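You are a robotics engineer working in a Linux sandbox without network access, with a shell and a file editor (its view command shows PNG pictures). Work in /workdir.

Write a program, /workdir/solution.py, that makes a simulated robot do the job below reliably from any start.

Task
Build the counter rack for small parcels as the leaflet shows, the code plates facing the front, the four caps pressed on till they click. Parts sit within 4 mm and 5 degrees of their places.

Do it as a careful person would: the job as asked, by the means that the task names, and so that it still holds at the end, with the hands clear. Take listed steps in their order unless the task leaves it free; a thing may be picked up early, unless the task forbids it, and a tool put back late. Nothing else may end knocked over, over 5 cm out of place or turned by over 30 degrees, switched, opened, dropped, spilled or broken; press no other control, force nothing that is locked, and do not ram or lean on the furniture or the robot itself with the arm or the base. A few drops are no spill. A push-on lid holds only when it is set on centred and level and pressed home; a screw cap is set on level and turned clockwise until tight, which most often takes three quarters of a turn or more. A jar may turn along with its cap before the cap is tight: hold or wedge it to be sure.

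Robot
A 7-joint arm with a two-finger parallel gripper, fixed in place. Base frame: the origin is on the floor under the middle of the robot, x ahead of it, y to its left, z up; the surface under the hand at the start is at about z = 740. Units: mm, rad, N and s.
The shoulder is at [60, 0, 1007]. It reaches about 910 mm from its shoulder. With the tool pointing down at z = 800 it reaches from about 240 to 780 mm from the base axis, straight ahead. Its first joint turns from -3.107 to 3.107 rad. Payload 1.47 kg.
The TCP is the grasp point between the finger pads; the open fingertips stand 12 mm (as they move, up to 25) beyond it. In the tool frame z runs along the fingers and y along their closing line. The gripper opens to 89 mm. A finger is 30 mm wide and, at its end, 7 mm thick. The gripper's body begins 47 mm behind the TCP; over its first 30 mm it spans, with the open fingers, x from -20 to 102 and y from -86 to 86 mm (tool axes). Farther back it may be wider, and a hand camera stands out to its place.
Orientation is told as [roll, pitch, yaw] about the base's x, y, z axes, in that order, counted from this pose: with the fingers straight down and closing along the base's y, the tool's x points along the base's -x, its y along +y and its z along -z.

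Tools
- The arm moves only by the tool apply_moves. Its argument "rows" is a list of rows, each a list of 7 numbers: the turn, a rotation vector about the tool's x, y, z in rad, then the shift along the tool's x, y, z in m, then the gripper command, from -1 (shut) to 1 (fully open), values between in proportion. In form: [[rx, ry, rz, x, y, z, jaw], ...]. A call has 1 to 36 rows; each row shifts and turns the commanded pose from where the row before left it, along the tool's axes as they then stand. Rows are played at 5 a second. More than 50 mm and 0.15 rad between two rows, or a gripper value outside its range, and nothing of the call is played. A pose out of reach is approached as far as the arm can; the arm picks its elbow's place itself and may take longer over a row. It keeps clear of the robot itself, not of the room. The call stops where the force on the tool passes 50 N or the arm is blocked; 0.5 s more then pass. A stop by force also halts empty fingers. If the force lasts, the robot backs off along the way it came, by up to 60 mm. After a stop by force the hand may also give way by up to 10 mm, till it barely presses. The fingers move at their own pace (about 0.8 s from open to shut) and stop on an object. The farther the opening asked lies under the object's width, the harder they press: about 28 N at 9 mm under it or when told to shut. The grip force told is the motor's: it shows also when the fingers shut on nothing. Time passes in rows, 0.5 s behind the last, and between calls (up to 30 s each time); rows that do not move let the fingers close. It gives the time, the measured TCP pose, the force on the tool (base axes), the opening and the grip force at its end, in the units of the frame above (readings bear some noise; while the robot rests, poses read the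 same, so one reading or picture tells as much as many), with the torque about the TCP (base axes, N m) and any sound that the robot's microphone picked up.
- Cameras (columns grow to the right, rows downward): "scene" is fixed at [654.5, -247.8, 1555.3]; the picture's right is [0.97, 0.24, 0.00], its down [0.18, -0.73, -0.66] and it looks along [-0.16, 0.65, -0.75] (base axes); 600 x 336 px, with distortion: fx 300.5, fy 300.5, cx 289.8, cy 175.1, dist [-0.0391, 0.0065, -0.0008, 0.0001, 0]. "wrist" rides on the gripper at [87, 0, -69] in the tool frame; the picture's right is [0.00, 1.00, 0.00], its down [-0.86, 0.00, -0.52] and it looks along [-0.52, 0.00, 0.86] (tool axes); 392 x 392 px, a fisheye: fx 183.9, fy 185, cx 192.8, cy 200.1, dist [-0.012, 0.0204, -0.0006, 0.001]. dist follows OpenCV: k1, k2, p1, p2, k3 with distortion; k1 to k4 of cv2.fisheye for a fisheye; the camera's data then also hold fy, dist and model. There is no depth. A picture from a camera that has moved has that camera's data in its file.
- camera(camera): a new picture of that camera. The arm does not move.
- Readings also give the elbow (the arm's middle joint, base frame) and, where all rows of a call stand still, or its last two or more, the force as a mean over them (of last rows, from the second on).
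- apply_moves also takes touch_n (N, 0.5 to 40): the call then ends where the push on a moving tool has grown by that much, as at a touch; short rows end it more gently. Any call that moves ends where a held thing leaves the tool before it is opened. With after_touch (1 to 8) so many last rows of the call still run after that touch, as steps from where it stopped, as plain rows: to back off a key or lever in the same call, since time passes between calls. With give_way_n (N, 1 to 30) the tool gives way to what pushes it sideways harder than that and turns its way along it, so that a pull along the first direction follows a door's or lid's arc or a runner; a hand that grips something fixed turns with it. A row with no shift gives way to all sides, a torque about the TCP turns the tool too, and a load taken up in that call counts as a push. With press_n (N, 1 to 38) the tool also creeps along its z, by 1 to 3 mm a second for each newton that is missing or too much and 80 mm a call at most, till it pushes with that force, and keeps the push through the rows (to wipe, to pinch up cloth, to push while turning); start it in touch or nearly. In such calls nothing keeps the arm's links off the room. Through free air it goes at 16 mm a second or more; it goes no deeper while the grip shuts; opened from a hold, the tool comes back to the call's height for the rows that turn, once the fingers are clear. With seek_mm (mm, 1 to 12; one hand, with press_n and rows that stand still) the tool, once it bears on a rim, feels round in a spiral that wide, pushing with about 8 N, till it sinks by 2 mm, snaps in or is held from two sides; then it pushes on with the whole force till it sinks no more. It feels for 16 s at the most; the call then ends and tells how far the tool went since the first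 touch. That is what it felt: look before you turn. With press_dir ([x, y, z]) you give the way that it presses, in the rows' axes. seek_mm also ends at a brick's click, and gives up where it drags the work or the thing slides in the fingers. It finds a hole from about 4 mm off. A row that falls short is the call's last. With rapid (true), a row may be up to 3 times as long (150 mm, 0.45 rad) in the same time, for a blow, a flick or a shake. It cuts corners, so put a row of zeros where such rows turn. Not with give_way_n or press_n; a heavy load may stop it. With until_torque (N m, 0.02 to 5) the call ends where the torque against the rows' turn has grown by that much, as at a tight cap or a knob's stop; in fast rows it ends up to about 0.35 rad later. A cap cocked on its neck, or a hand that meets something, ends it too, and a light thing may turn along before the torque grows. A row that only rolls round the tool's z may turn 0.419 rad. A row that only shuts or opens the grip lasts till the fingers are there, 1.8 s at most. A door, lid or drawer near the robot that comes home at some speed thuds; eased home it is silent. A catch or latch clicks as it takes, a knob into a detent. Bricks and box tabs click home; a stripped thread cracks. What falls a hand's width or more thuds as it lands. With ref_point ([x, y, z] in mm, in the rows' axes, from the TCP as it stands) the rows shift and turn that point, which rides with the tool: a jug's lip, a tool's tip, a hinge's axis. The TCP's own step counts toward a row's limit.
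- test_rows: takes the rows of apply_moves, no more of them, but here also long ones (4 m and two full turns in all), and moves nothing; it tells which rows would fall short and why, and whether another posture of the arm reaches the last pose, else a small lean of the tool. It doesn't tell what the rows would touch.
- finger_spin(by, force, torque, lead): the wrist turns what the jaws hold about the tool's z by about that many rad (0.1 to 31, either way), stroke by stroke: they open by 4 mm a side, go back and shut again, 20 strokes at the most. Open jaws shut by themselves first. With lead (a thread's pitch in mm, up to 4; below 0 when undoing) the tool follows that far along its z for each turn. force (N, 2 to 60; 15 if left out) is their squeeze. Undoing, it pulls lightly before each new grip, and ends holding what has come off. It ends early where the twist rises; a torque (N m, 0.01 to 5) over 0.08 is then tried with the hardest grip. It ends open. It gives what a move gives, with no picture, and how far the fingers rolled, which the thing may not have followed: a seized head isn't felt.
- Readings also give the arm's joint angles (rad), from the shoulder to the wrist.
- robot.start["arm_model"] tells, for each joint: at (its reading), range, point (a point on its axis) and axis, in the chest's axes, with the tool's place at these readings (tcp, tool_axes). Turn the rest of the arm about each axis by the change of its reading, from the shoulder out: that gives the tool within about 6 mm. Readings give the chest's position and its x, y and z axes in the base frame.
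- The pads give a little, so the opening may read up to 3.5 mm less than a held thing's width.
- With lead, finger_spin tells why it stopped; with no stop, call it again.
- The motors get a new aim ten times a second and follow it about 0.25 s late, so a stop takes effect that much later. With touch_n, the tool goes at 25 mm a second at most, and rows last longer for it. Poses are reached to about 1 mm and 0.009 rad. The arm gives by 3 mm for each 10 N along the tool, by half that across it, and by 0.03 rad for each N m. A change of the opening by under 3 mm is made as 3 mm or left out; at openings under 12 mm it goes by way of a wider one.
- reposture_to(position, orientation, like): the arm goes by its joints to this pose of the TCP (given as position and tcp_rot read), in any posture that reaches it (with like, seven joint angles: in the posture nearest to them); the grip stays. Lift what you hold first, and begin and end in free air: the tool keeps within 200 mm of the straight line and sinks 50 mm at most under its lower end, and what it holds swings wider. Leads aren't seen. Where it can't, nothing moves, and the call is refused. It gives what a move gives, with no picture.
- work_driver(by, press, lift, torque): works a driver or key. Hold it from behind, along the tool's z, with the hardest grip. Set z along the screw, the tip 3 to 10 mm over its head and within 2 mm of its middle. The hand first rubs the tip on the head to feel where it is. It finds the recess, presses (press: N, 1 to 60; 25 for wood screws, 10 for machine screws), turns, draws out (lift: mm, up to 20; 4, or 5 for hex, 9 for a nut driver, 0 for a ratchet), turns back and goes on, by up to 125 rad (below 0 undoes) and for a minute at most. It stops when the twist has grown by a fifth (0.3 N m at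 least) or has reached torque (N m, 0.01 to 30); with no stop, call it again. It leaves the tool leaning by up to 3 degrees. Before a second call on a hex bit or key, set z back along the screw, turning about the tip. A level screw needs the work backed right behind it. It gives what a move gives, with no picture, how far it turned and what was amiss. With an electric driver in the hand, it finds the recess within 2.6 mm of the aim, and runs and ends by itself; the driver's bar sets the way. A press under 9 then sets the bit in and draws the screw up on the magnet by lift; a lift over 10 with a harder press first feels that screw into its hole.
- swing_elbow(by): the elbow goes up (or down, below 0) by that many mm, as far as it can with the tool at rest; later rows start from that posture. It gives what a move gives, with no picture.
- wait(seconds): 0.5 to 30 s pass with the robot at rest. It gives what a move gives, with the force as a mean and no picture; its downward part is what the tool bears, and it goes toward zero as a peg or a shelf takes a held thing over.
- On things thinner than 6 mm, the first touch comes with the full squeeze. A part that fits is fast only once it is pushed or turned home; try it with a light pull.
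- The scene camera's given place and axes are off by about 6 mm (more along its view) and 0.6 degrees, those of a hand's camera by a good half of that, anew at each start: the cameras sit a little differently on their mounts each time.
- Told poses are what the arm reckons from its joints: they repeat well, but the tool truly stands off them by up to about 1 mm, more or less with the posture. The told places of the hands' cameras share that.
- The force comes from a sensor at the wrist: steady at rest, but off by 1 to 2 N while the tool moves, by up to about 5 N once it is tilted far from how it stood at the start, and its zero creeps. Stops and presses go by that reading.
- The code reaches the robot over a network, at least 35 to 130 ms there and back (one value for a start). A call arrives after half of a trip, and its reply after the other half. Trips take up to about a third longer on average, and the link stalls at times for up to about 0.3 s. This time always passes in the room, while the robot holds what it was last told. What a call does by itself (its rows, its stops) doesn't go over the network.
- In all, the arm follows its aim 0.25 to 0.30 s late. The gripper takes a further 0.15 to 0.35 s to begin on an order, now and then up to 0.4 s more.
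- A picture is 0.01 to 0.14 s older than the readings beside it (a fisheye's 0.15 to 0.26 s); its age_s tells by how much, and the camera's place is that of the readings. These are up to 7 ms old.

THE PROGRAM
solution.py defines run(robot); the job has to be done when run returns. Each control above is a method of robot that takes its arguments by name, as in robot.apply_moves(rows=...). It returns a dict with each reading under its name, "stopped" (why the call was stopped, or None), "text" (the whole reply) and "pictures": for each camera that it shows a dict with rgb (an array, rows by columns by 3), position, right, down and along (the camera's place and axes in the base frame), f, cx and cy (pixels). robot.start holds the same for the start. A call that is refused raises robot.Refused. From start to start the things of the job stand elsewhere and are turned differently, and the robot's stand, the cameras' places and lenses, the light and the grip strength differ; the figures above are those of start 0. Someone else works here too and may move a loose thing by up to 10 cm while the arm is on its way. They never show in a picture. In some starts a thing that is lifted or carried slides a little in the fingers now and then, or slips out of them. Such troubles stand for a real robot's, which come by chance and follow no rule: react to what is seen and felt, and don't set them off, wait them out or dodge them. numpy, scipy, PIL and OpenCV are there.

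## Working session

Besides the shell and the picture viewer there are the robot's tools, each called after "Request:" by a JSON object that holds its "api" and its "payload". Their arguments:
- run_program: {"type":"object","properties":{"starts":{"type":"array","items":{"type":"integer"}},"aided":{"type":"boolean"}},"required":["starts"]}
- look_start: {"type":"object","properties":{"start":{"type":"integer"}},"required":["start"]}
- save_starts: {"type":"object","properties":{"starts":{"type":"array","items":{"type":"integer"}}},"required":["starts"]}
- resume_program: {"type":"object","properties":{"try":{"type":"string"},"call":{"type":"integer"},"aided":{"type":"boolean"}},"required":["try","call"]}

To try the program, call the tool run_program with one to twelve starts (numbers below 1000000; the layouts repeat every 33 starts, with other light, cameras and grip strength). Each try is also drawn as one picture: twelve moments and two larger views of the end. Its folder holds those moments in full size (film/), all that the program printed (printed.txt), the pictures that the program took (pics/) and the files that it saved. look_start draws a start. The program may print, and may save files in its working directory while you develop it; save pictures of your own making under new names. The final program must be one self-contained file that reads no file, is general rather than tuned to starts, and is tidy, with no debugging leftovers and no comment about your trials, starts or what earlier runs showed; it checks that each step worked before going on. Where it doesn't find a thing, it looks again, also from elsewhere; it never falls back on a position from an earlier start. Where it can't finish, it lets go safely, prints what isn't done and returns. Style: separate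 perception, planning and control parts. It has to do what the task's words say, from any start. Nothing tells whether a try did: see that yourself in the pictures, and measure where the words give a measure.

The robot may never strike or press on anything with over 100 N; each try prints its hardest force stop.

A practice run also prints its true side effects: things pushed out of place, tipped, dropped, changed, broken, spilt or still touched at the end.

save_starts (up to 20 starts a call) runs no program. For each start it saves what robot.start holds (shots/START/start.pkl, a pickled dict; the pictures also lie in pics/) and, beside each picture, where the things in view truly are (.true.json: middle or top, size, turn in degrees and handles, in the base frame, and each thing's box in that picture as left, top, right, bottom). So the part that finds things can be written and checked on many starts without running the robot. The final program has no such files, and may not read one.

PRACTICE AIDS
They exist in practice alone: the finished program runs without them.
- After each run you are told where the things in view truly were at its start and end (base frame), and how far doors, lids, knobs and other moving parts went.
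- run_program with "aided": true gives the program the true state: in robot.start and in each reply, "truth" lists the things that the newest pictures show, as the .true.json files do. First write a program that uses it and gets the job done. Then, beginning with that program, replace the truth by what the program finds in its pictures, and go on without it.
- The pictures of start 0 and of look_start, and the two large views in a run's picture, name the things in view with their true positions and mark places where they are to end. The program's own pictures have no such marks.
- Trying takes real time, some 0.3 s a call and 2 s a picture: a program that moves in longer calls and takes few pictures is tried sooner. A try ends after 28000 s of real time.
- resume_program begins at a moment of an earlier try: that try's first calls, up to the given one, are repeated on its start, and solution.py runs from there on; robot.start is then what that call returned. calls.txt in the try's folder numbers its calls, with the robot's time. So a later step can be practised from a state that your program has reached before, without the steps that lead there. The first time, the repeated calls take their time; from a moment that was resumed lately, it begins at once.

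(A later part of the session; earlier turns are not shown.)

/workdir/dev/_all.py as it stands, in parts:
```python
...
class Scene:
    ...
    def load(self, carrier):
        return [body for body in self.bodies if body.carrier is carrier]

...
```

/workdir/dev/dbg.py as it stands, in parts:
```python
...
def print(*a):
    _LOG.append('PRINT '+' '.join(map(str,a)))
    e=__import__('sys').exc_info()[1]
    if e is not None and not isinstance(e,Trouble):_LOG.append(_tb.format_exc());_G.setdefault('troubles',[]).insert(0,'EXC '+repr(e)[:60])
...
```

Request:
{"api": "run_program", "payload": {"starts": [200,201,202,203,204,205,206,207,208,209,210,211]}}

```text
start 200: the program ran to its end; ended at 681 s after 354 calls; force stops 0; side effects: none; picture: runs/042_start200/film.png
truly, at the start (base frame, mm): rack base middle [558.0, 315.0, 762.0], turned -45.0 degrees; rack post middle [414.0, 573.0, 833.0], turned -45.0 degrees; rack post middle [450.0, 537.0, 833.0], turned -45.0 degrees; rack post middle [374.0, 534.0, 833.0], turned -45.0 degrees; rack post middle [411.0, 497.0, 833.0], turned -45.0 degrees; front beam middle [370.0, 224.0, 753.0], turned -41.0 degrees; rear beam middle [445.0, 245.0, 753.0], turned 141.0 degrees; shelf panel middle [249.0, 454.0, 764.0], turned 45.0 degrees; wire back middle [225.0, 652.0, 766.0], turned -126.0 degrees; shelf divider middle [699.0, 206.0, 768.0], turned -45.0 degrees; shelf divider middle [727.0, 178.0, 768.0], turned -45.0 degrees; shelf divider middle [755.0, 150.0, 768.0], turned -45.0 degrees; shelf divider middle [783.0, 122.0, 768.0], turned -45.0 degrees; shelf divider middle [812.0, 93.0, 768.0], turned -45.0 degrees; code plate middle [637.0, 105.0, 763.0], turned -45.0 degrees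; code plate middle [711.0, 32.0, 763.0], turned -45.0 degrees
truly, at the end (base frame, mm): rack base middle [558.0, 315.0, 762.0], turned -45.0 degrees; rack post middle [690.0, 269.0, 843.0], turned -45.0 degrees; rack post middle [602.0, 182.0, 843.0], turned -45.0 degrees; rack post middle [514.0, 447.0, 843.0], turned -45.0 degrees; rack post middle [426.0, 360.0, 843.0], turned -45.0 degrees; front beam middle [513.0, 269.0, 853.0], turned -45.0 degrees; rear beam middle [602.0, 358.0, 853.0], turned 135.0 degrees; shelf panel middle [558.0, 314.0, 865.0], turned -45.0 degrees; wire back middle [602.0, 358.0, 892.0], turned -45.0 degrees; shelf divider middle [558.0, 315.0, 779.0], turned -45.0 degrees; shelf divider middle [598.0, 275.0, 779.0], turned -45.0 degrees; shelf divider middle [532.0, 342.0, 887.0], turned -45.0 degrees; shelf divider middle [585.0, 288.0, 887.0], turned -45.0 degrees; code plate middle [505.0, 262.0, 774.0], turned -45.0 degrees; code plate middle [506.0, 262.0, 861.0], turned -45.0 degrees; post cap middle [690.0, 269.0, 928.0], turned -45.0 degrees
seated 19 calls 355 cpu 126 troubles []

start 201: the program ran to its end; ended at 700 s after 369 calls; force stops 0; side effects: none; picture: runs/042_start201/film.png
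truly, at the start (base frame, mm): rack base middle [539.0, 288.0, 762.0], turned -46.0 degrees; rack post middle [378.0, 538.0, 833.0], turned -45.0 degrees; rack post middle [415.0, 501.0, 833.0], turned -45.0 degrees; rack post middle [339.0, 499.0, 833.0], turned -45.0 degrees; rack post middle [375.0, 462.0, 833.0], turned -45.0 degrees; front beam middle [373.0, 123.0, 753.0], turned -45.0 degrees; rear beam middle [381.0, 191.0, 753.0], turned 139.0 degrees; shelf panel middle [160.0, 382.0, 761.0], turned -33.0 degrees; wire back middle [270.0, 634.0, 766.0], turned -171.0 degrees; shelf divider middle [663.0, 171.0, 768.0], turned -45.0 degrees; shelf divider middle [692.0, 143.0, 768.0], turned -45.0 degrees; shelf divider middle [720.0, 115.0, 768.0], turned -45.0 degrees; shelf divider middle [748.0, 86.0, 768.0], turned -45.0 degrees; shelf divider middle [776.0, 58.0, 768.0], turned -45.0 degrees; code plate middle [602.0, 70.0, 763.0], turned -45.0 degrees; code plate middle [675.0, -4.0, 763.0], turned -45.0 degrees
truly, at the end (base frame, mm): rack base middle [539.0, 288.0, 762.0], turned -46.0 degrees; rack post middle [671.0, 241.0, 843.0], turned -46.0 degrees; rack post middle [497.0, 420.0, 843.0], turned -46.0 degrees; rack post middle [582.0, 155.0, 843.0], turned -46.0 degrees; rack post middle [408.0, 334.0, 843.0], turned -46.0 degrees; front beam middle [494.0, 243.0, 853.0], turned -46.0 degrees; rear beam middle [584.0, 330.0, 853.0], turned 134.0 degrees; shelf panel middle [539.0, 287.0, 865.0], turned -46.0 degrees; wire back middle [584.0, 330.0, 892.0], turned 134.0 degrees; shelf divider middle [540.0, 288.0, 779.0], turned -46.0 degrees; shelf divider middle [579.0, 247.0, 779.0], turned -46.0 degrees; shelf divider middle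 [514.0, 315.0, 887.0], turned -46.0 degrees; shelf divider middle [566.0, 260.0, 887.0], turned -46.0 degrees; code plate middle [486.0, 237.0, 774.0], turned -46.0 degrees; code plate middle [487.0, 236.0, 861.0], turned -46.0 degrees; post cap middle [408.0, 334.0, 928.0], turned -46.0 degrees
seated 19 calls 370 cpu 139 troubles []

start 202: the program ran to its end; ended at 1318 s after 579 calls; force stops 0; side effects: none; picture: runs/042_start202/film.png
truly, at the start (base frame, mm): rack base middle [438.0, 385.0, 762.0], turned -43.0 degrees; rack post middle [308.0, 609.0, 833.0], turned -45.0 degrees; rack post middle [344.0, 572.0, 833.0], turned -45.0 degrees; rack post middle [268.0, 569.0, 833.0], turned -45.0 degrees; rack post middle [305.0, 532.0, 833.0], turned -45.0 degrees; front beam middle [235.0, 259.0, 753.0], turned -54.0 degrees; rear beam middle [329.0, 297.0, 753.0], turned -55.0 degrees; shelf panel middle [143.0, 489.0, 764.0], turned 45.0 degrees; wire back middle [83.0, 615.0, 766.0], turned 60.0 degrees; shelf divider middle [593.0, 242.0, 768.0], turned -45.0 degrees; shelf divider middle [621.0, 214.0, 768.0], turned -45.0 degrees; shelf divider middle [649.0, 185.0, 768.0], turned -45.0 degrees; shelf divider middle [677.0, 157.0, 768.0], turned -45.0 degrees; shelf divider middle [706.0, 129.0, 768.0], turned -45.0 degrees; code plate middle [531.0, 141.0, 763.0], turned -45.0 degrees; code plate middle [605.0, 67.0, 763.0], turned -45.0 degrees
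truly, at the end (base frame, mm): rack base middle [438.0, 385.0, 762.0], turned -43.0 degrees; rack post middle [571.0, 345.0, 843.0], turned -43.0 degrees; rack post middle [389.0, 515.0, 843.0], turned -43.0 degrees; rack post middle [487.0, 254.0, 843.0], turned -43.0 degrees; rack post middle [304.0, 425.0, 843.0], turned -43.0 degrees; front beam middle [394.0, 338.0, 853.0], turned -43.0 degrees; rear beam middle [480.0, 430.0, 853.0], turned 137.0 degrees; shelf panel middle [438.0, 385.0, 865.0], turned -43.0 degrees; wire back middle [480.0, 430.0, 892.0], turned 137.0 degrees; shelf divider middle [438.0, 385.0, 779.0], turned -43.0 degrees; shelf divider middle [478.0, 346.0, 779.0], turned -43.0 degrees; shelf divider middle [410.0, 411.0, 887.0], turned -43.0 degrees; shelf divider middle [466.0, 359.0, 887.0], turned -43.0 degrees; code plate middle [388.0, 331.0, 774.0], turned -43.0 degrees; code plate middle [387.0, 331.0, 861.0], turned -43.0 degrees; post cap middle [571.0, 345.0, 928.0], turned -43.0 degrees
seated 19 calls 579 cpu 481 troubles ['divider slipped out of the fingers*1', 'divider had to be slid*3', 'posture*2', 'slid divider 6*1', 'post slipped out of the fingers*1']

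start 203: the program ran to its end; ended at 677 s after 358 calls; force stops 0; side effects: none; picture: runs/042_start203/film.png
truly, at the start (base frame, mm): rack base middle [489.0, 418.0, 762.0], turned -46.0 degrees; rack post middle [343.0, 644.0, 833.0], turned -45.0 degrees; rack post middle [380.0, 607.0, 833.0], turned -45.0 degrees; rack post middle [303.0, 605.0, 833.0], turned -45.0 degrees; rack post middle [340.0, 568.0, 833.0], turned -45.0 degrees; front beam middle [353.0, 248.0, 753.0], turned -39.0 degrees; rear beam middle [416.0, 304.0, 753.0], turned 132.0 degrees; shelf panel middle [199.0, 508.0, 764.0], turned -131.0 degrees; wire back middle [66.0, 649.0, 766.0], turned -130.0 degrees; shelf divider middle [628.0, 277.0, 768.0], turned -45.0 degrees; shelf divider middle [656.0, 249.0, 768.0], turned -45.0 degrees; shelf divider middle [684.0, 221.0, 768.0], turned -45.0 degrees; shelf divider middle [713.0, 192.0, 768.0], turned -45.0 degrees; shelf divider middle [741.0, 164.0, 768.0], turned -45.0 degrees; code plate middle [566.0, 176.0, 763.0], turned -45.0 degrees; code plate middle [640.0, 103.0, 763.0], turned -45.0 degrees
truly, at the end (base frame, mm): rack base middle [489.0, 418.0, 762.0], turned -46.0 degrees; rack post middle [620.0, 371.0, 843.0], turned -46.0 degrees; rack post middle [446.0, 550.0, 843.0], turned -46.0 degrees; rack post middle [532.0, 285.0, 843.0], turned -46.0 degrees; rack post middle [357.0, 464.0, 843.0], turned -46.0 degrees; front beam middle [443.0, 373.0, 853.0], turned -46.0 degrees; rear beam middle [533.0, 461.0, 853.0], turned 134.0 degrees; shelf panel middle [488.0, 417.0, 865.0], turned 134.0 degrees; wire back middle [533.0, 461.0, 892.0], turned -46.0 degrees; shelf divider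 middle [450.0, 458.0, 779.0], turned -46.0 degrees; shelf divider middle [489.0, 417.0, 779.0], turned -46.0 degrees; shelf divider middle [528.0, 377.0, 779.0], turned -46.0 degrees; shelf divider middle [462.0, 445.0, 887.0], turned -45.0 degrees; shelf divider middle [515.0, 390.0, 887.0], turned -46.0 degrees; code plate middle [436.0, 366.0, 774.0], turned -46.0 degrees; code plate middle [436.0, 366.0, 861.0], turned -46.0 degrees
seated 19 calls 359 cpu 134 troubles []

start 204: the program ran to its end; ended at 744 s after 374 calls; force stops 0; side effects: none; picture: runs/042_start204/film.png
truly, at the start (base frame, mm): rack base middle [458.0, 442.0, 762.0], turned 125.0 degrees; rack post middle [308.0, 680.0, 833.0], turned -45.0 degrees; rack post middle [344.0, 643.0, 833.0], turned -45.0 degrees; rack post middle [268.0, 640.0, 833.0], turned -45.0 degrees; rack post middle [305.0, 603.0, 833.0], turned -45.0 degrees; front beam middle [257.0, 299.0, 753.0], turned -38.0 degrees; rear beam middle [284.0, 369.0, 753.0], turned 134.0 degrees; shelf panel middle [119.0, 559.0, 764.0], turned -136.0 degrees; wire back middle [79.0, 688.0, 766.0], turned 46.0 degrees; shelf divider middle [593.0, 313.0, 768.0], turned -45.0 degrees; shelf divider middle [621.0, 284.0, 768.0], turned -45.0 degrees; shelf divider middle [649.0, 256.0, 768.0], turned -45.0 degrees; shelf divider middle [677.0, 228.0, 768.0], turned -45.0 degrees; shelf divider middle [706.0, 199.0, 768.0], turned -45.0 degrees; code plate middle [531.0, 211.0, 763.0], turned -45.0 degrees; code plate middle [605.0, 138.0, 763.0], turned -45.0 degrees
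truly, at the end (base frame, mm): rack base middle [458.0, 442.0, 762.0], turned 125.0 degrees; rack post middle [335.0, 508.0, 843.0], turned -55.0 degrees; rack post middle [479.0, 304.0, 843.0], turned -55.0 degrees; rack post middle [436.0, 580.0, 843.0], turned -55.0 degrees; rack post middle [580.0, 376.0, 843.0], turned -55.0 degrees; front beam middle [510.0, 479.0, 853.0], turned 125.0 degrees; rear beam middle [408.0, 407.0, 853.0], turned -55.0 degrees; shelf panel middle [458.0, 442.0, 865.0], turned 126.0 degrees; wire back middle [407.0, 406.0, 892.0], turned 125.0 degrees; shelf divider middle [491.0, 397.0, 779.0], turned -54.0 degrees; shelf divider middle [480.0, 412.0, 887.0], turned -54.0 degrees; shelf divider middle [436.0, 473.0, 887.0], turned -54.0 degrees; code plate middle [518.0, 485.0, 861.0], turned 125.0 degrees; post cap middle [580.0, 376.0, 928.0], turned 125.0 degrees; post cap middle [479.0, 304.0, 928.0], turned -55.0 degrees; post cap middle [335.0, 509.0, 928.0], turned -55.0 degrees
seated 19 calls 375 cpu 151 troubles ['rear beam is not where it was seen*1']

start 205: the program ran to its end; ended at 792 s after 399 calls; force stops 0; side effects: none; picture: runs/042_start205/film.png
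truly, at the start (base frame, mm): rack base middle [405.0, 505.0, 762.0], turned -36.0 degrees; rack post middle [272.0, 715.0, 833.0], turned -45.0 degrees; rack post middle [309.0, 678.0, 833.0], turned -45.0 degrees; rack post middle [233.0, 675.0, 833.0], turned -45.0 degrees; rack post middle [269.0, 639.0, 833.0], turned -45.0 degrees; front beam middle [266.0, 336.0, 753.0], turned -38.0 degrees; rear beam middle [325.0, 376.0, 753.0], turned 137.0 degrees; shelf panel middle [107.0, 595.0, 764.0], turned 45.0 degrees; wire back middle [130.0, 800.0, 766.0], turned 41.0 degrees; shelf divider middle [557.0, 348.0, 768.0], turned -45.0 degrees; shelf divider middle [585.0, 320.0, 768.0], turned -45.0 degrees; shelf divider middle [614.0, 291.0, 768.0], turned -45.0 degrees; shelf divider middle [642.0, 263.0, 768.0], turned -45.0 degrees; shelf divider middle [670.0, 235.0, 768.0], turned -45.0 degrees; code plate middle [496.0, 247.0, 763.0], turned -45.0 degrees; code plate middle [569.0, 173.0, 763.0], turned -45.0 degrees
truly, at the end (base frame, mm): rack base middle [405.0, 505.0, 762.0], turned -36.0 degrees; rack post middle [543.0, 480.0, 843.0], turned -36.0 degrees; rack post middle [469.0, 381.0, 843.0], turned -37.0 degrees; rack post middle [342.0, 629.0, 843.0], turned -36.0 degrees; rack post middle [268.0, 530.0, 843.0], turned -36.0 degrees; front beam middle [367.0, 453.0, 853.0], turned -36.0 degrees; rear beam middle [442.0, 555.0, 853.0], turned 144.0 degrees; shelf panel middle [405.0, 505.0, 865.0], turned -36.0 degrees; wire back middle [442.0, 555.0, 892.0], turned -36.0 degrees; shelf divider middle [450.0, 471.0, 779.0], turned -37.0 degrees; shelf divider middle [375.0, 529.0, 887.0], turned -36.0 degrees; shelf divider middle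 [436.0, 484.0, 887.0], turned -36.0 degrees; code plate middle [361.0, 445.0, 774.0], turned -37.0 degrees; code plate middle [362.0, 446.0, 861.0], turned -37.0 degrees; post cap middle [543.0, 480.0, 928.0], turned -37.0 degrees; post cap middle [268.0, 530.0, 928.0], turned -126.0 degrees
seated 19 calls 400 cpu 158 troubles ['rear beam did not come between the*1']

start 206: the program ran to its end; ended at 793 s after 396 calls; force stops 0; side effects: none; picture: runs/042_start206/film.png
truly, at the start (base frame, mm): rack base middle [549.0, 387.0, 762.0], turned -43.0 degrees; rack post middle [378.0, 609.0, 833.0], turned -45.0 degrees; rack post middle [415.0, 572.0, 833.0], turned -45.0 degrees; rack post middle [339.0, 569.0, 833.0], turned -45.0 degrees; rack post middle [375.0, 532.0, 833.0], turned -45.0 degrees; front beam middle [350.0, 221.0, 753.0], turned -35.0 degrees; rear beam middle [362.0, 338.0, 753.0], turned 142.0 degrees; shelf panel middle [214.0, 489.0, 764.0], turned 45.0 degrees; wire back middle [210.0, 641.0, 766.0], turned 34.0 degrees; shelf divider middle [663.0, 242.0, 768.0], turned -45.0 degrees; shelf divider middle [692.0, 214.0, 768.0], turned -45.0 degrees; shelf divider middle [720.0, 185.0, 768.0], turned -45.0 degrees; shelf divider middle [748.0, 157.0, 768.0], turned -45.0 degrees; shelf divider middle [776.0, 129.0, 768.0], turned -45.0 degrees; code plate middle [602.0, 141.0, 763.0], turned -45.0 degrees; code plate middle [675.0, 67.0, 763.0], turned -45.0 degrees
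truly, at the end (base frame, mm): rack base middle [539.0, 376.0, 762.0], turned -43.0 degrees; rack post middle [673.0, 337.0, 843.0], turned -43.0 degrees; rack post middle [489.0, 506.0, 843.0], turned -42.0 degrees; rack post middle [590.0, 246.0, 843.0], turned -43.0 degrees; rack post middle [405.0, 415.0, 843.0], turned -42.0 degrees; front beam middle [496.0, 329.0, 853.0], turned -43.0 degrees; rear beam middle [581.0, 422.0, 853.0], turned 137.0 degrees; shelf panel middle [540.0, 376.0, 865.0], turned -42.0 degrees; wire back middle [581.0, 422.0, 892.0], turned -42.0 degrees; shelf divider middle [540.0, 376.0, 779.0], turned -43.0 degrees; shelf divider middle [581.0, 338.0, 779.0], turned -43.0 degrees; shelf divider middle [512.0, 403.0, 887.0], turned -42.0 degrees; shelf divider middle [568.0, 351.0, 887.0], turned -42.0 degrees; code plate middle [489.0, 322.0, 774.0], turned -42.0 degrees; code plate middle [489.0, 322.0, 861.0], turned -42.0 degrees; post cap middle [405.0, 415.0, 928.0], turned -42.0 degrees
seated 19 calls 397 cpu 164 troubles ['rear beam did not come between the*1']

start 207: the program ran to its end; ended at 787 s after 390 calls; force stops 0; side effects: none; picture: runs/042_start207/film.png
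truly, at the start (base frame, mm): rack base middle [501.0, 376.0, 762.0], turned -45.0 degrees; rack post middle [378.0, 609.0, 833.0], turned -45.0 degrees; rack post middle [415.0, 572.0, 833.0], turned -45.0 degrees; rack post middle [339.0, 569.0, 833.0], turned -45.0 degrees; rack post middle [375.0, 532.0, 833.0], turned -45.0 degrees; front beam middle [358.0, 199.0, 753.0], turned -62.0 degrees; rear beam middle [405.0, 280.0, 753.0], turned 135.0 degrees; shelf panel middle [214.0, 489.0, 764.0], turned 45.0 degrees; wire back middle [156.0, 605.0, 766.0], turned -131.0 degrees; shelf divider middle [663.0, 242.0, 768.0], turned -45.0 degrees; shelf divider middle [692.0, 214.0, 768.0], turned -45.0 degrees; shelf divider middle [720.0, 185.0, 768.0], turned -45.0 degrees; shelf divider middle [748.0, 157.0, 768.0], turned -45.0 degrees; shelf divider middle [776.0, 129.0, 768.0], turned -45.0 degrees; code plate middle [602.0, 141.0, 763.0], turned -45.0 degrees; code plate middle [675.0, 67.0, 763.0], turned -45.0 degrees
truly, at the end (base frame, mm): rack base middle [501.0, 376.0, 762.0], turned -45.0 degrees; rack post middle [633.0, 332.0, 843.0], turned -45.0 degrees; rack post middle [545.0, 244.0, 843.0], turned -45.0 degrees; rack post middle [456.0, 508.0, 843.0], turned -45.0 degrees; rack post middle [368.0, 421.0, 843.0], turned -45.0 degrees; front beam middle [456.0, 331.0, 853.0], turned -45.0 degrees; rear beam middle [544.0, 420.0, 853.0], turned 135.0 degrees; shelf panel middle [502.0, 376.0, 865.0], turned -45.0 degrees; wire back middle [545.0, 420.0, 892.0], turned -45.0 degrees; shelf divider middle [475.0, 403.0, 887.0], turned -45.0 degrees; shelf divider middle [529.0, 350.0, 887.0], turned -45.0 degrees; code plate middle [448.0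, 324.0, 774.0], turned -45.0 degrees; code plate middle [449.0, 323.0, 861.0], turned -45.0 degrees; post cap middle [368.0, 421.0, 928.0], turned -45.0 degrees; post cap middle [456.0, 508.0, 928.0], turned -45.0 degrees; post cap middle [545.0, 244.0, 928.0], turned -45.0 degrees
seated 19 calls 391 cpu 156 troubles ['rear beam is not where it was seen*1', 'posture*1']

start 208: the program ran to its end; ended at 773 s after 383 calls; force stops 0; side effects: none; picture: runs/042_start208/film.png
truly, at the start (base frame, mm): rack base middle [410.0, 427.0, 762.0], turned -33.0 degrees; rack post middle [272.0, 644.0, 833.0], turned -45.0 degrees; rack post middle [309.0, 607.0, 833.0], turned -45.0 degrees; rack post middle [233.0, 605.0, 833.0], turned -45.0 degrees; rack post middle [269.0, 568.0, 833.0], turned -45.0 degrees; front beam middle [238.0, 284.0, 753.0], turned -38.0 degrees; rear beam middle [310.0, 320.0, 753.0], turned 139.0 degrees; shelf panel middle [107.0, 525.0, 764.0], turned 45.0 degrees; wire back middle [44.0, 649.0, 766.0], turned 32.0 degrees; shelf divider middle [557.0, 277.0, 768.0], turned -45.0 degrees; shelf divider middle [585.0, 249.0, 768.0], turned -45.0 degrees; shelf divider middle [614.0, 221.0, 768.0], turned -45.0 degrees; shelf divider middle [642.0, 192.0, 768.0], turned -45.0 degrees; shelf divider middle [670.0, 164.0, 768.0], turned -45.0 degrees; code plate middle [496.0, 176.0, 763.0], turned -45.0 degrees; code plate middle [569.0, 103.0, 763.0], turned -45.0 degrees
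truly, at the end (base frame, mm): rack base middle [410.0, 427.0, 762.0], turned -33.0 degrees; rack post middle [548.0, 410.0, 843.0], turned -33.0 degrees; rack post middle [481.0, 308.0, 844.0], turned -33.0 degrees; rack post middle [339.0, 548.0, 843.0], turned -33.0 degrees; rack post middle [272.0, 445.0, 844.0], turned -33.0 degrees; front beam middle [375.0, 375.0, 853.0], turned -33.0 degrees; rear beam middle [444.0, 479.0, 853.0], turned 147.0 degrees; shelf panel middle [410.0, 428.0, 865.0], turned -33.0 degrees; wire back middle [444.0, 479.0, 892.0], turned -33.0 degrees; shelf divider middle [362.0, 458.0, 779.0], turned -33.0 degrees; shelf divider middle [410.0, 427.0, 779.0], turned -33.0 degrees; shelf divider middle [456.0, 396.0, 779.0], turned -34.0 degrees; shelf divider middle [379.0, 449.0, 887.0], turned -34.0 degrees; shelf divider middle [442.0, 407.0, 887.0], turned -33.0 degrees; code plate middle [369.0, 366.0, 774.0], turned -33.0 degrees; code plate middle [370.0, 367.0, 861.0], turned -33.0 degrees
seated 19 calls 384 cpu 161 troubles ['rear beam did not come between the*1']

start 209: the program ran to its end; ended at 785 s after 380 calls; force stops 0; side effects: none; picture: runs/042_start209/film.png
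truly, at the start (base frame, mm): rack base middle [488.0, 432.0, 762.0], turned -50.0 degrees; rack post middle [343.0, 644.0, 833.0], turned -45.0 degrees; rack post middle [380.0, 607.0, 833.0], turned -45.0 degrees; rack post middle [303.0, 605.0, 833.0], turned -45.0 degrees; rack post middle [340.0, 568.0, 833.0], turned -45.0 degrees; front beam middle [298.0, 261.0, 753.0], turned -51.0 degrees; rear beam middle [395.0, 296.0, 753.0], turned 130.0 degrees; shelf panel middle [121.0, 471.0, 763.0], turned 144.0 degrees; wire back middle [272.0, 756.0, 766.0], turned 58.0 degrees; shelf divider middle [628.0, 277.0, 768.0], turned -45.0 degrees; shelf divider middle [656.0, 249.0, 768.0], turned -45.0 degrees; shelf divider middle [684.0, 221.0, 768.0], turned -45.0 degrees; shelf divider middle [713.0, 192.0, 768.0], turned -45.0 degrees; shelf divider middle [741.0, 164.0, 768.0], turned -45.0 degrees; code plate middle [566.0, 176.0, 763.0], turned -45.0 degrees; code plate middle [640.0, 103.0, 763.0], turned -45.0 degrees
truly, at the end (base frame, mm): rack base middle [488.0, 433.0, 762.0], turned -50.0 degrees; rack post middle [616.0, 377.0, 843.0], turned -50.0 degrees; rack post middle [455.0, 568.0, 843.0], turned -50.0 degrees; rack post middle [521.0, 297.0, 843.0], turned -50.0 degrees; rack post middle [360.0, 488.0, 843.0], turned -50.0 degrees; front beam middle [439.0, 391.0, 853.0], turned -50.0 degrees; rear beam middle [536.0, 472.0, 853.0], turned 130.0 degrees; shelf panel middle [488.0, 433.0, 865.0], turned 130.0 degrees; wire back middle [536.0, 472.0, 892.0], turned 130.0 degrees; shelf divider middle [524.0, 389.0, 779.0], turned -50.0 degrees; shelf divider middle [465.0, 461.0, 887.0], turned -50.0 degrees; shelf divider middle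 [513.0, 404.0, 887.0], turned -50.0 degrees; code plate middle [432.0, 385.0, 774.0], turned -50.0 degrees; code plate middle [432.0, 385.0, 861.0], turned -50.0 degrees; post cap middle [360.0, 488.0, 928.0], turned -139.0 degrees; post cap middle [455.0, 568.0, 928.0], turned -50.0 degrees
seated 19 calls 381 cpu 158 troubles ['cap does not sit where it was put*1']

start 210: the program ran to its end; ended at 890 s after 449 calls; force stops 0; side effects: none; picture: runs/042_start210/film.png
truly, at the start (base frame, mm): rack base middle [485.0, 420.0, 762.0], turned -41.0 degrees; rack post middle [343.0, 644.0, 833.0], turned -45.0 degrees; rack post middle [380.0, 607.0, 833.0], turned -45.0 degrees; rack post middle [303.0, 605.0, 833.0], turned -45.0 degrees; rack post middle [340.0, 568.0, 833.0], turned -45.0 degrees; front beam middle [350.0, 251.0, 753.0], turned -45.0 degrees; rear beam middle [387.0, 315.0, 753.0], turned 139.0 degrees; shelf panel middle [215.0, 488.0, 762.0], turned -123.0 degrees; wire back middle [195.0, 692.0, 766.0], turned 55.0 degrees; shelf divider middle [628.0, 277.0, 768.0], turned -45.0 degrees; shelf divider middle [656.0, 249.0, 768.0], turned -45.0 degrees; shelf divider middle [684.0, 221.0, 768.0], turned -45.0 degrees; shelf divider middle [713.0, 192.0, 768.0], turned -45.0 degrees; shelf divider middle [741.0, 164.0, 768.0], turned -45.0 degrees; code plate middle [566.0, 176.0, 763.0], turned -45.0 degrees; code plate middle [640.0, 103.0, 763.0], turned -45.0 degrees
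truly, at the end (base frame, mm): rack base middle [485.0, 420.0, 762.0], turned -41.0 degrees; rack post middle [620.0, 384.0, 843.0], turned -41.0 degrees; rack post middle [432.0, 548.0, 843.0], turned -41.0 degrees; rack post middle [538.0, 291.0, 843.0], turned -41.0 degrees; rack post middle [350.0, 455.0, 843.0], turned -41.0 degrees; front beam middle [443.0, 371.0, 853.0], turned -41.0 degrees; rear beam middle [526.0, 466.0, 853.0], turned 139.0 degrees; shelf panel middle [486.0, 419.0, 865.0], turned -41.0 degrees; wire back middle [526.0, 466.0, 892.0], turned -41.0 degrees; shelf divider middle [443.0, 456.0, 779.0], turned -41.0 degrees; shelf divider middle [457.0, 444.0, 887.0], turned -41.0 degrees; shelf divider middle [515.0, 394.0, 887.0], turned -41.0 degrees; code plate middle [437.0, 364.0, 774.0], turned -41.0 degrees; code plate middle [438.0, 365.0, 861.0], turned -41.0 degrees; post cap middle [432.0, 548.0, 928.0], turned -41.0 degrees; post cap middle [350.0, 455.0, 928.0], turned -41.0 degrees
seated 19 calls 450 cpu 170 troubles ['divider slipped out of the fingers*2', 'posture*1', 'slid post 26*1', 'slid divider 5*1']

start 211: the program ran to its end; ended at 699 s after 358 calls; force stops 0; side effects: none; picture: runs/042_start211/film.png
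truly, at the start (base frame, mm): rack base middle [448.0, 423.0, 762.0], turned -48.0 degrees; rack post middle [343.0, 644.0, 833.0], turned -45.0 degrees; rack post middle [380.0, 607.0, 833.0], turned -45.0 degrees; rack post middle [303.0, 605.0, 833.0], turned -45.0 degrees; rack post middle [340.0, 568.0, 833.0], turned -45.0 degrees; front beam middle [339.0, 258.0, 753.0], turned -48.0 degrees; rear beam middle [382.0, 304.0, 753.0], turned 130.0 degrees; shelf panel middle [216.0, 637.0, 759.0], turned 45.0 degrees; wire back middle [157.0, 728.0, 766.0], turned -139.0 degrees; shelf divider middle [628.0, 277.0, 768.0], turned -45.0 degrees; shelf divider middle [656.0, 249.0, 768.0], turned -45.0 degrees; shelf divider middle [684.0, 221.0, 768.0], turned -45.0 degrees; shelf divider middle [713.0, 192.0, 768.0], turned -45.0 degrees; shelf divider middle [741.0, 164.0, 768.0], turned -45.0 degrees; code plate middle [566.0, 176.0, 763.0], turned -45.0 degrees; code plate middle [640.0, 103.0, 763.0], turned -45.0 degrees
truly, at the end (base frame, mm): rack base middle [448.0, 423.0, 762.0], turned -48.0 degrees; rack post middle [578.0, 372.0, 843.0], turned -48.0 degrees; rack post middle [411.0, 558.0, 843.0], turned -48.0 degrees; rack post middle [486.0, 289.0, 843.0], turned -48.0 degrees; rack post middle [319.0, 475.0, 843.0], turned -48.0 degrees; front beam middle [401.0, 380.0, 853.0], turned -48.0 degrees; rear beam middle [494.0, 465.0, 853.0], turned 132.0 degrees; shelf panel middle [448.0, 423.0, 865.0], turned -48.0 degrees; wire back middle [495.0, 465.0, 892.0], turned -48.0 degrees; shelf divider middle [411.0, 465.0, 779.0], turned -48.0 degrees; shelf divider middle [449.0, 423.0, 779.0], turned -48.0 degrees; shelf divider middle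 [486.0, 381.0, 779.0], turned -48.0 degrees; shelf divider middle [423.0, 452.0, 887.0], turned -47.0 degrees; shelf divider middle [474.0, 395.0, 887.0], turned -48.0 degrees; code plate middle [394.0, 374.0, 774.0], turned -48.0 degrees; code plate middle [395.0, 375.0, 861.0], turned -48.0 degrees
seated 19 calls 359 cpu 124 troubles ['slid wire back 4*1']
```

```bash
cd /workdir && ls runs/042_start209 && grep -n "TROUBLE" runs/042_start209/log.txt && grep -n -B22 -A25 "TROUBLE" runs/042_start209/log.txt | cut -c1-200
```

```text
calls.txt
film
film.png
fits.pkl
hunts.pkl
log.pkl
log.txt
pics
printed.txt
solution.py
states.pkl
340:[354   710] TROUBLE the cap does not sit where it was put
318-[332   668] LOWER cap True height -3.7 q [ 0.3 -0.1] snap
319-[335   672]   fit#145 cap 0.74 (0.0 0.7 0.4 | 0.1 0.0 -0.0); base 0.76 (-0.0 -0.1 -0.1 | 0.0 0.0 0.0);
320-[335   672] SEATED cap (0.3 -0.1 0.8 | -0.1 -0.0 0.0)
321-[337   677]   fit#146 cap 0.72 (-0.8 -0.2 0.0 | 0.0 0.0 0.1);
322-[337   677] GRASP cap at [ 0.   0.  14.5] out [0. 0. 1.] w 23 tilt 10 slant 10 depth 11.5 open 45 -> step
323-[339   680]   follow {'step': 5, 'touch_n': 5} stop: None left (-0.2 0.2 0.2 | 0.1 -0.1 0.1) F [ 0.2  0.  -0.1] w 44.4 
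324-[341   684]   follow {'step': 12, 'touch_n': 10} stop: None left (0.1 0.3 -0.8 | 0.0 -0.1 0.0) F [ 0.1 -0.3 -0.3] w 23.2 
325-[342   684]   fit#147 held cap slid -0.7 tell 0.76 (0.1 0.0 -0.7 | 0.0 -0.0 -0.0)
326-[342   684] TOOK cap w 23.2 F [ 0.1 -0.3 -0.3] q [ 0.1 -2.1]
327-[344   689]   fit#148 base 0.56 (0.2 -0.0 0.4 | -0.0 0.0 -0.0);
328-[344   689]   fit#149 post 0.45 (0.3 0.2 0.1 | -0.1 0.1 0.1);
329-[344   689]   fit#150 held cap slid -0.6 tell 0.66 (0.0 -0.1 -0.6 | 0.0 -0.0 -0.0)
330-[346   694]   follow {'step': 5, 'touch_n': 4} stop: None left (-0.9 0.7 -0.4 | 0.3 -0.0 -0.2) F [ 0.2  0.  -0.1] w 23.2 
331-[347   694]   fit#151 base 0.59 (0.2 -0.1 0.1 | -0.0 0.0 -0.1);
332-[347   694]   fit#152 post 0.52 (0.3 -0.2 -0.0 | 0.1 0.0 0.1);
333-[347   694]   fit#153 held cap slid -0.7 tell 0.58 (0.0 0.0 -0.7 | 0.0 -0.0 -0.0)
334-[348   699]   follow {'step': 5, 'touch_n': 4} stop: None left (-0.3 0.1 0.3 | 0.2 0.0 0.3) F [ 0.4  0.1 -0.2] w 23.2 
335-[349   700]   follow {'step': 4, 'touch_n': 3} stop: row 5:he force on the tool  left (1.7 -0.3 -9.1 | 0.2 0.0 0.3) F [0.6 0.2 0.9] w 23.2 
336-[350   702]   follow {'step': 2, 'touch_n': 12} stop: None left (2.6 0.2 -8.6 | -0.2 0.7 -0.3) F [-0.2 -0.1  9.9] w 23.2 
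337-[351   706]   follow {'step': 2, 'touch_n': 22} stop: None left (9.1 0.3 -23.8 | -0.3 2.0 -0.2) F [-0.5  0.1 25.1] w 23.2 snap
338-[351   706] LOWER cap True height -7.0 q [ 0.1 -0.1] snap
339-[354   710]   fit#154 cap 0.29 (0.1 -0.1 0.1 | 0.0 0.0 0.0); base 0.48 (0.1 -0.6 -0.2 | 0.1 0.0 -0.2);
340:[354   710] TROUBLE the cap does not sit where it was put
341-PRINT Looking again: the cap does not sit where it was put.
342-[365   728]   hunt#0 cap r 220 0.98 [616. 378. 930.] up[ 0. -0.  1.]; 0.96 [616. 378. 929.] up[ 0. -0.  1.]; 0.94 [616. 379. 930.] up[ 0.  -0.1  1. ]
343-[373   756]   hunt#1 cap r 38 1.15 [616. 378. 930.] up[-0.  0.  1.]; 1.15 [616. 378. 930.] up[ 0. -0.  1.]; 1.15 [616. 378. 930.] up[-0.  0.  1.]
344-[373   756]   flips cap [2.1] -> [4.91] 
345-[373   756]   EXAMINED 1.14 [616. 378. 930.] up[-0.  0.  1.]
346-[373   756] SURVEY base 489,433,761 -50/0; leaflet 601,619,873 -40/0; tray 657,193,747 -45/0; stand 341,607,754 135/0; green c 432,386,773 -50/0; purple  431,386,861 -50/0; trestle 166,513,747 45/
347-[375   775]   follow {'step': 2, 'touch_n': 24} stop: None left (5.2 -0.1 -14.7 | -0.1 1.0 -0.1) F [-0.3 -0.3 16.3] w 0.0 snap
348-[376   777] PRESSED   snap 
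349-[376   777] SEATED cap (-1.6 -0.1 2.6 | -0.5 -2.5 -0.6)
350-PRINT The rack is built.
```

View /workdir/runs/042_start209/film.png

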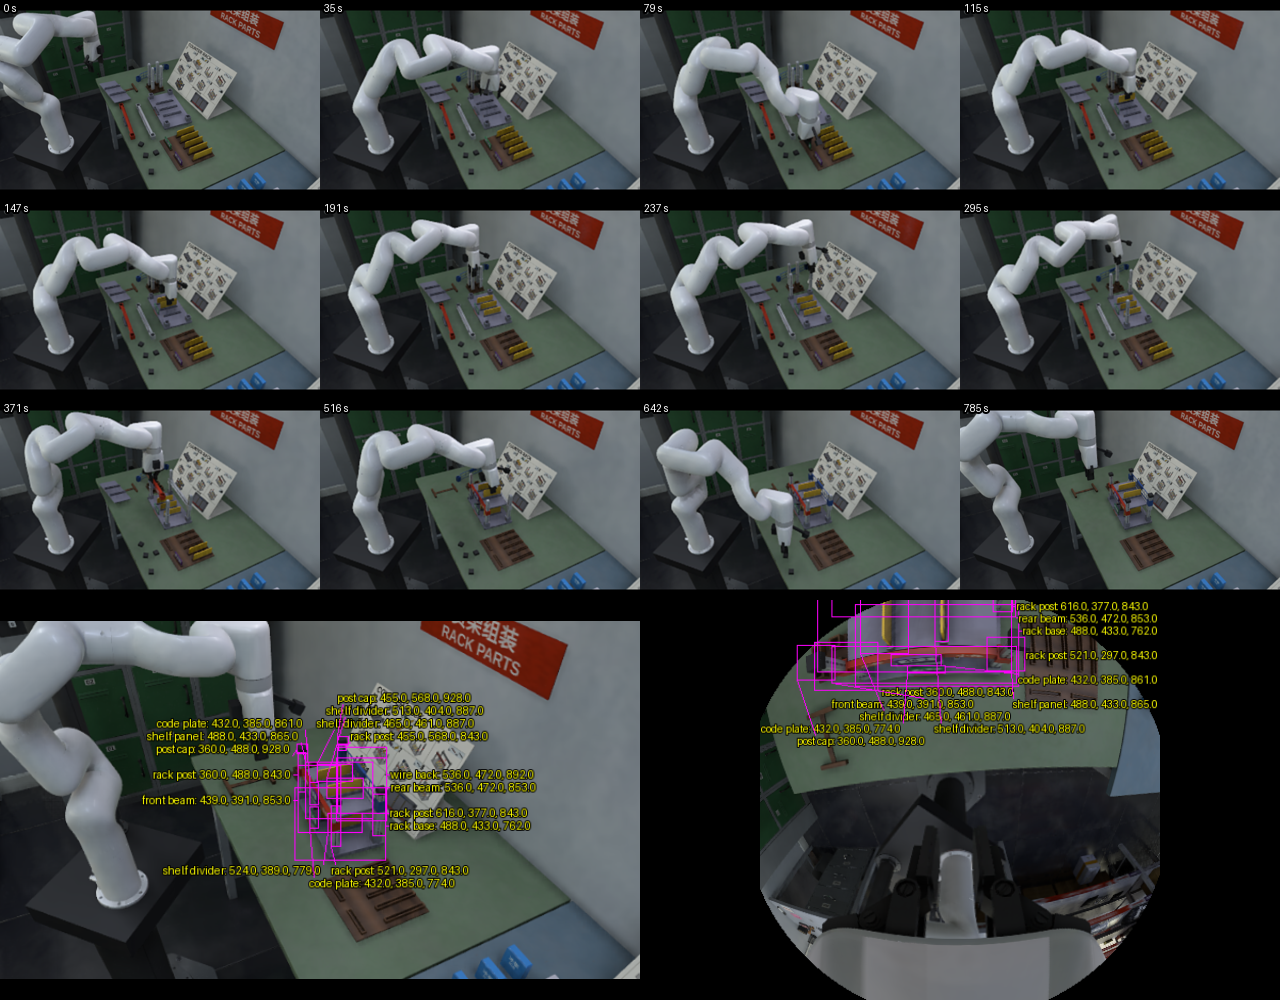

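```bash
cd /workdir && python - <<'E'
import pickle
L=pickle.load(open('runs/042_start209/log.pkl','rb'))
for i in [330,331,332,333,349,350,351,352,353,374,375,376]:
    n,kw,r=L[i]
    print(i,n,{k:(len(v) if k=='rows' else v) for k,v in kw.items()})
    print('   ',r['text'][:700].replace('\n',' | '))
E
grep -h "LOWER cap\|PRESSED" runs/042*/log.txt | awk '{print $3,$4,$5,$6,$7,$NF}' | sort | uniq -c | sort -k6 -n | head -70
```

```text
330 apply_moves {'rows': 7, 'touch_n': 3}
    clock: 663.0 | position: [522.2, 297.0, 950.2] | tcp_rot: [-0.005, 0.002, -2.438] | force: [0.2, 0.0, 0.6] | ft_torque: [-0.02, 0.07, -0.01] | grip_width: 23.2 | finger_force: 25.6 | joint angles: [0.297, 0.29, 0.309, 1.738, -0.089, 1.127, -0.072] | elbow: [180.9, 53.9, 1274.0] | joints allow a turn about the tool's z of: [3.142, -3.491] | chest position: [-0.1, 0.1, 1007.0] | chest axes: [[1.0, 0.0, 0.0], [0.0, 1.0, 0.0], [0.0, 0.0, 1.0]] | stopped in row 5: the force on the tool changed by as much as was asked; the commanded pose now lies on the row's line, as far along as the tool got
331 apply_moves {'rows': 6, 'touch_n': 12}
    clock: 664.9 | position: [523.6, 297.7, 949.7] | tcp_rot: [0.002, 0.002, -2.438] | force: [-0.4, 0.0, 12.0] | ft_torque: [-0.04, 0.1, 0.0] | grip_width: 23.2 | finger_force: 25.8 | joint angles: [0.3, 0.295, 0.309, 1.733, -0.099, 1.127, -0.065] | elbow: [181.8, 54.8, 1272.9] | joints allow a turn about the tool's z of: [3.142, -3.142] | chest position: [-0.3, 0.0, 1007.0] | chest axes: [[1.0, 0.0, 0.0002], [0.0, 1.0, 0.0001], [-0.0002, -0.0001, 1.0]]
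332 apply_moves {'rows': 14, 'touch_n': 22}
    clock: 667.8 | position: [526.0, 299.8, 943.8] | tcp_rot: [0.004, 0.021, -2.44] | force: [-0.2, -0.4, 1.2] | ft_torque: [0.04, 0.08, -0.03] | grip_width: 23.2 | finger_force: 25.2 | joint angles: [0.3, 0.295, 0.307, 1.754, -0.101, 1.087, -0.061] | elbow: [181.8, 54.8, 1272.9] | joints allow a turn about the tool's z of: [3.142, -3.142] | chest position: [-0.1, 0.1, 1007.0] | chest axes: [[1.0, 0.0, 0.0], [0.0, 1.0, 0.0], [0.0, 0.0, 1.0]] | heard: snap | stopped in row 11: the force on the tool changed by as much as was asked; the commanded pose now lies on the row's line, as far along as the tool got
333 apply_moves {'rows': 5}
    clock: 670.1 | position: [526.0, 299.9, 943.8] | tcp_rot: [0.004, 0.021, -2.44] | force: [0.4, 0.2, -0.1] | mean force: [0.33, 0.06, 0.11] | ft_torque: [-0.03, 0.08, 0.0] | grip_width: 44.4 | finger_force: 0.0 | joint angles: [0.3, 0.295, 0.307, 1.754, -0.101, 1.087, -0.061] | elbow: [181.8, 54.8, 1272.9] | joints allow a turn about the tool's z of: [3.142, -3.142] | chest position: [-0.1, 0.1, 1007.0] | chest axes: [[1.0, 0.0, 0.0], [0.0, 1.0, 0.0], [0.0, 0.0, 1.0]]
349 apply_moves {'rows': 7, 'touch_n': 3}
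    clock: 700.4 | position: [614.3, 375.6, 952.1] | tcp_rot: [-0.007, 0.173, -2.444] | force: [0.6, 0.2, 0.9] | ft_torque: [-0.04, 0.11, 0.01] | grip_width: 23.2 | finger_force: 25.9 | joint angles: [0.48, 0.581, 0.15, 1.335, -0.068, 1.059, -0.072] | elbow: [237.7, 100.9, 1223.1] | joints allow a turn about the tool's z of: [3.316, -3.316] | chest position: [-0.1, 0.1, 1007.0] | chest axes: [[1.0, 0.0, 0.0], [0.0, 1.0, 0.0], [0.0, 0.0, 1.0]] | stopped in row 5: the force on the tool changed by as much as was asked; the commanded pose now lies on the row's line, as far along as the tool got
350 apply_moves {'rows': 6, 'touch_n': 12}
    clock: 702.2 | position: [615.3, 375.9, 951.7] | tcp_rot: [0.002, 0.185, -2.433] | force: [-0.2, -0.1, 9.9] | ft_torque: [0.0, 0.13, 0.01] | grip_width: 23.2 | finger_force: 25.8 | joint angles: [0.482, 0.576, 0.15, 1.347, -0.073, 1.04, -0.077] | elbow: [237.1, 100.8, 1223.9] | joints allow a turn about the tool's z of: [3.316, -3.316] | chest position: [-0.3, 0.0, 1007.0] | chest axes: [[1.0, 0.0, 0.0002], [0.0, 1.0, 0.0001], [-0.0002, -0.0001, 1.0]]
351 apply_moves {'rows': 14, 'touch_n': 22}
    clock: 705.7 | position: [618.3, 378.2, 942.8] | tcp_rot: [0.003, 0.207, -2.435] | force: [-0.5, 0.1, 25.1] | ft_torque: [0.02, 0.08, -0.02] | grip_width: 23.2 | finger_force: 25.7 | joint angles: [0.48, 0.579, 0.15, 1.379, -0.075, 0.983, -0.075] | elbow: [237.1, 100.8, 1223.9] | joints allow a turn about the tool's z of: [3.491, -3.316] | chest position: [-0.6, -0.2, 1007.0] | chest axes: [[1.0, 0.0, 0.0005], [0.0, 1.0, 0.0003], [-0.0005, -0.0003, 1.0]] | heard: snap
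352 apply_moves {'rows': 5}
    clock: 708.7 | position: [618.4, 378.4, 943.1] | tcp_rot: [0.003, 0.207, -2.435] | force: [0.7, 0.1, -0.3] | mean force: [0.5, 0.03, -0.22] | ft_torque: [-0.01, 0.11, 0.02] | grip_width: 44.4 | finger_force: 0.1 | joint angles: [0.478, 0.578, 0.152, 1.381, -0.075, 0.983, -0.073] | elbow: [237.1, 100.8, 1223.9] | joints allow a turn about the tool's z of: [3.316, -3.316] | chest position: [-0.1, 0.1, 1007.0] | chest axes: [[1.0, 0.0, 0.0], [0.0, 1.0, 0.0], [0.0, 0.0, 1.0]]
353 apply_moves {'rows': 4}
    clock: 710.2 | position: [609.9, 370.9, 954.2] | tcp_rot: [0.002, 0.173, -2.435] | force: [0.6, 0.0, -0.1] | ft_torque: [-0.01, 0.1, 0.02] | grip_width: 44.4 | finger_force: 0.0 | joint angles: [0.476, 0.555, 0.152, 1.372, -0.073, 1.049, -0.075] | elbow: [233.0, 98.0, 1229.1] | joints allow a turn about the tool's z of: [3.316, -3.316] | chest position: [-0.1, 0.1, 1007.0] | chest axes: [[1.0, 0.0, 0.0], [0.0, 1.0, 0.0], [0.0, 0.0, 1.0]]
374 apply_moves {'rows': 19}
    clock: 770.6 | position: [622.3, 380.7, 981.7] | tcp_rot: [-0.004, 0.178, -2.44] | force: [0.2, 0.5, -0.1] | mean force: [0.41, 0.29, -0.1] | ft_torque: [-0.07, 0.04, 0.0] | grip_width: 0.0 | finger_force: 20.7 | joint angles: [0.476, 0.611, 0.169, 1.208, -0.082, 1.154, -0.068] | elbow: [242.8, 103.9, 1217.0] | joints allow a turn about the tool's z of: [3.316, -3.142] | chest position: [-0.1, 0.1, 1007.0] | chest axes: [[1.0, 0.0, 0.0], [0.0, 1.0, 0.0], [0.0, 0.0, 1.0]]
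375 apply_moves {'rows': 20, 'touch_n': 24}
    clock: 775.2 | position: [627.3, 384.7, 962.1] | tcp_rot: [-0.002, 0.194, -2.44] | force: [-0.3, -0.3, 16.3] | ft_torque: [-0.1, 0.24, 0.01] | grip_width: 0.0 | finger_force: 19.9 | joint angles: [0.476, 0.63, 0.168, 1.239, -0.087, 1.089, -0.066] | elbow: [247.0, 106.0, 1213.2] | joints allow a turn about the tool's z of: [3.316, -3.316] | chest position: [-0.4, -0.1, 1007.0] | chest axes: [[1.0, 0.0, 0.0004], [0.0, 1.0, 0.0002], [-0.0004, -0.0002, 1.0]] | heard: snap
376 apply_moves {'rows': 5}
    clock: 777.0 | position: [625.9, 383.3, 976.9] | tcp_rot: [-0.003, 0.178, -2.44] | force: [0.4, -0.6, -0.1] | ft_torque: [0.09, 0.07, 0.01] | grip_width: 0.0 | finger_force: 21.6 | joint angles: [0.478, 0.63, 0.169, 1.189, -0.086, 1.154, -0.068] | elbow: [246.0, 107.0, 1212.9] | joints allow a turn about the tool's z of: [3.316, -3.142] | chest position: [-0.1, 0.1, 1007.0] | chest axes: [[1.0, 0.0, 0.0], [0.0, 1.0, 0.0], [0.0, 0.0, 1.0]]
      1 LOWER cap True height -13.3 snap
      1 LOWER cap True height -9.1 snap
      1 LOWER cap True height -8.0 snap
      1 LOWER cap True height -7.1 snap
      1 LOWER cap True height -7.0 snap
      1 LOWER cap True height -6.8 snap
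      1 LOWER cap True height -6.7 snap
      1 LOWER cap True height -6.5 snap
      1 LOWER cap True height -6.3 snap
      1 LOWER cap True height -5.8 snap
      1 LOWER cap True height -5.6 snap
      1 LOWER cap True height -5.5 snap
      1 LOWER cap True height -5.1 snap
      1 LOWER cap True height -4.6 snap
      1 LOWER cap True height -4.5 snap
      1 LOWER cap True height -3.7 snap
      1 LOWER cap True height -3.5 snap
      1 LOWER cap True height -1.3 snap
      1 LOWER cap True height -1.0 snap
      1 LOWER cap True height -0.8 snap
      1 LOWER cap True height -0.5 snap
      1 LOWER cap True height -0.4 snap
      1 LOWER cap True height -0.3 snap
      1 LOWER cap True height -0.2 snap
      4 LOWER cap True height -0.1 snap
      1 PRESSED snap    snap
      2 LOWER cap True height 0.1 snap
      3 LOWER cap True height 0.2 snap
      1 LOWER cap True height 0.3 snap
      1 LOWER cap True height 0.4 snap
      3 LOWER cap True height 0.5 snap
      3 LOWER cap True height 0.6 snap
      2 LOWER cap True height 0.7 snap
      1 LOWER cap True height 0.8 snap
      1 LOWER cap True height 1.0 snap
      1 LOWER cap True height 1.3 snap
      2 LOWER cap True height 1.9 snap
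```

```bash
cd /workdir && for f in runs/*/log.txt; do grep -q PRESSED $f && { echo "== $f"; grep -n "PRESSED\|LOWER cap\|TROUBLE the cap" $f | cut -c1-120; }; done | head -120; cat runs/042_start209/printed.txt | head; ls runs/042_start209/film
```

```text
== runs/034_start24/log.txt
381:[469  1102] TROUBLE the cap slipped out of the fingers
406:[507  1211] LOWER cap True height 2.0 q [0.2 2.1] snap
417:[521  1238] TROUBLE the cap slipped out of the fingers
444:[559  1333] LOWER cap True height 4.0 q [ 0.1 -0.2] 
447:[565  1346] PRESSED   snap 
457:[576  1368] TROUBLE the cap slipped out of the fingers
478:[611  1461] LOWER cap True height 3.0 q [ 0.1 -1. ] 
482:[626  1498] TROUBLE the cap is not where it was seen
501:[659  1582] LOWER cap True height -0.8 q [-0.3 -2.7] 
520:[677  1618] LOWER cap True height -2.6 q [ 0.1 -2. ] snap
540:[697  1663] LOWER cap True height 1.3 q [-0.1  0.2] snap
== runs/036_start46/log.txt
344:[451  1097] TROUBLE the cap slipped out of the fingers
370:[487  1189] LOWER cap True height 1.6 q [ 0.7 -2. ] 
373:[493  1204] PRESSED   snap 
392:[509  1238] LOWER cap True height -1.9 q [0.4 0.5] snap
411:[527  1274] LOWER cap True height 0.2 q [ 0.4 -0.1] snap
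431:[546  1311] LOWER cap True height -2.8 q [ 0.3 -0. ] snap
== runs/041_start51/log.txt
464:[601  1326] LOWER cap True height 0.6 q [ 0.1 -0.1] snap
475:[615  1351] TROUBLE the cap slipped out of the fingers
500:[650  1449] LOWER cap True height 0.3 q [0.3 0. ] snap
506:[660  1469] TROUBLE the cap did not come between the fingers
521:[690  1555] TROUBLE the cap slipped out of the fingers
549:[730  1659] LOWER cap True height 1.7 q [-0.1  1. ] 
552:[736  1674] PRESSED   snap 
570:[751  1705] LOWER cap True height -0.2 q [-0.  -0.5] snap
== runs/042_start209/log.txt
279:[295   595] LOWER cap True height 1.9 q [0.7 0.5] snap
298:[313   631] LOWER cap True height -0.1 q [0.4 0.5] snap
318:[332   668] LOWER cap True height -3.7 q [ 0.3 -0.1] snap
338:[351   706] LOWER cap True height -7.0 q [ 0.1 -0.1] snap
340:[354   710] TROUBLE the cap does not sit where it was put
348:[376   777] PRESSED   snap 
seated 19 calls 381 cpu 158 troubles ['cap does not sit where it was put*1']
00_0s.png
01_35s.png
02_79s.png
03_115s.png
04_147s.png
05_191s.png
06_237s.png
07_295s.png
08_371s.png
09_516s.png
10_642s.png
11_785s.png
```

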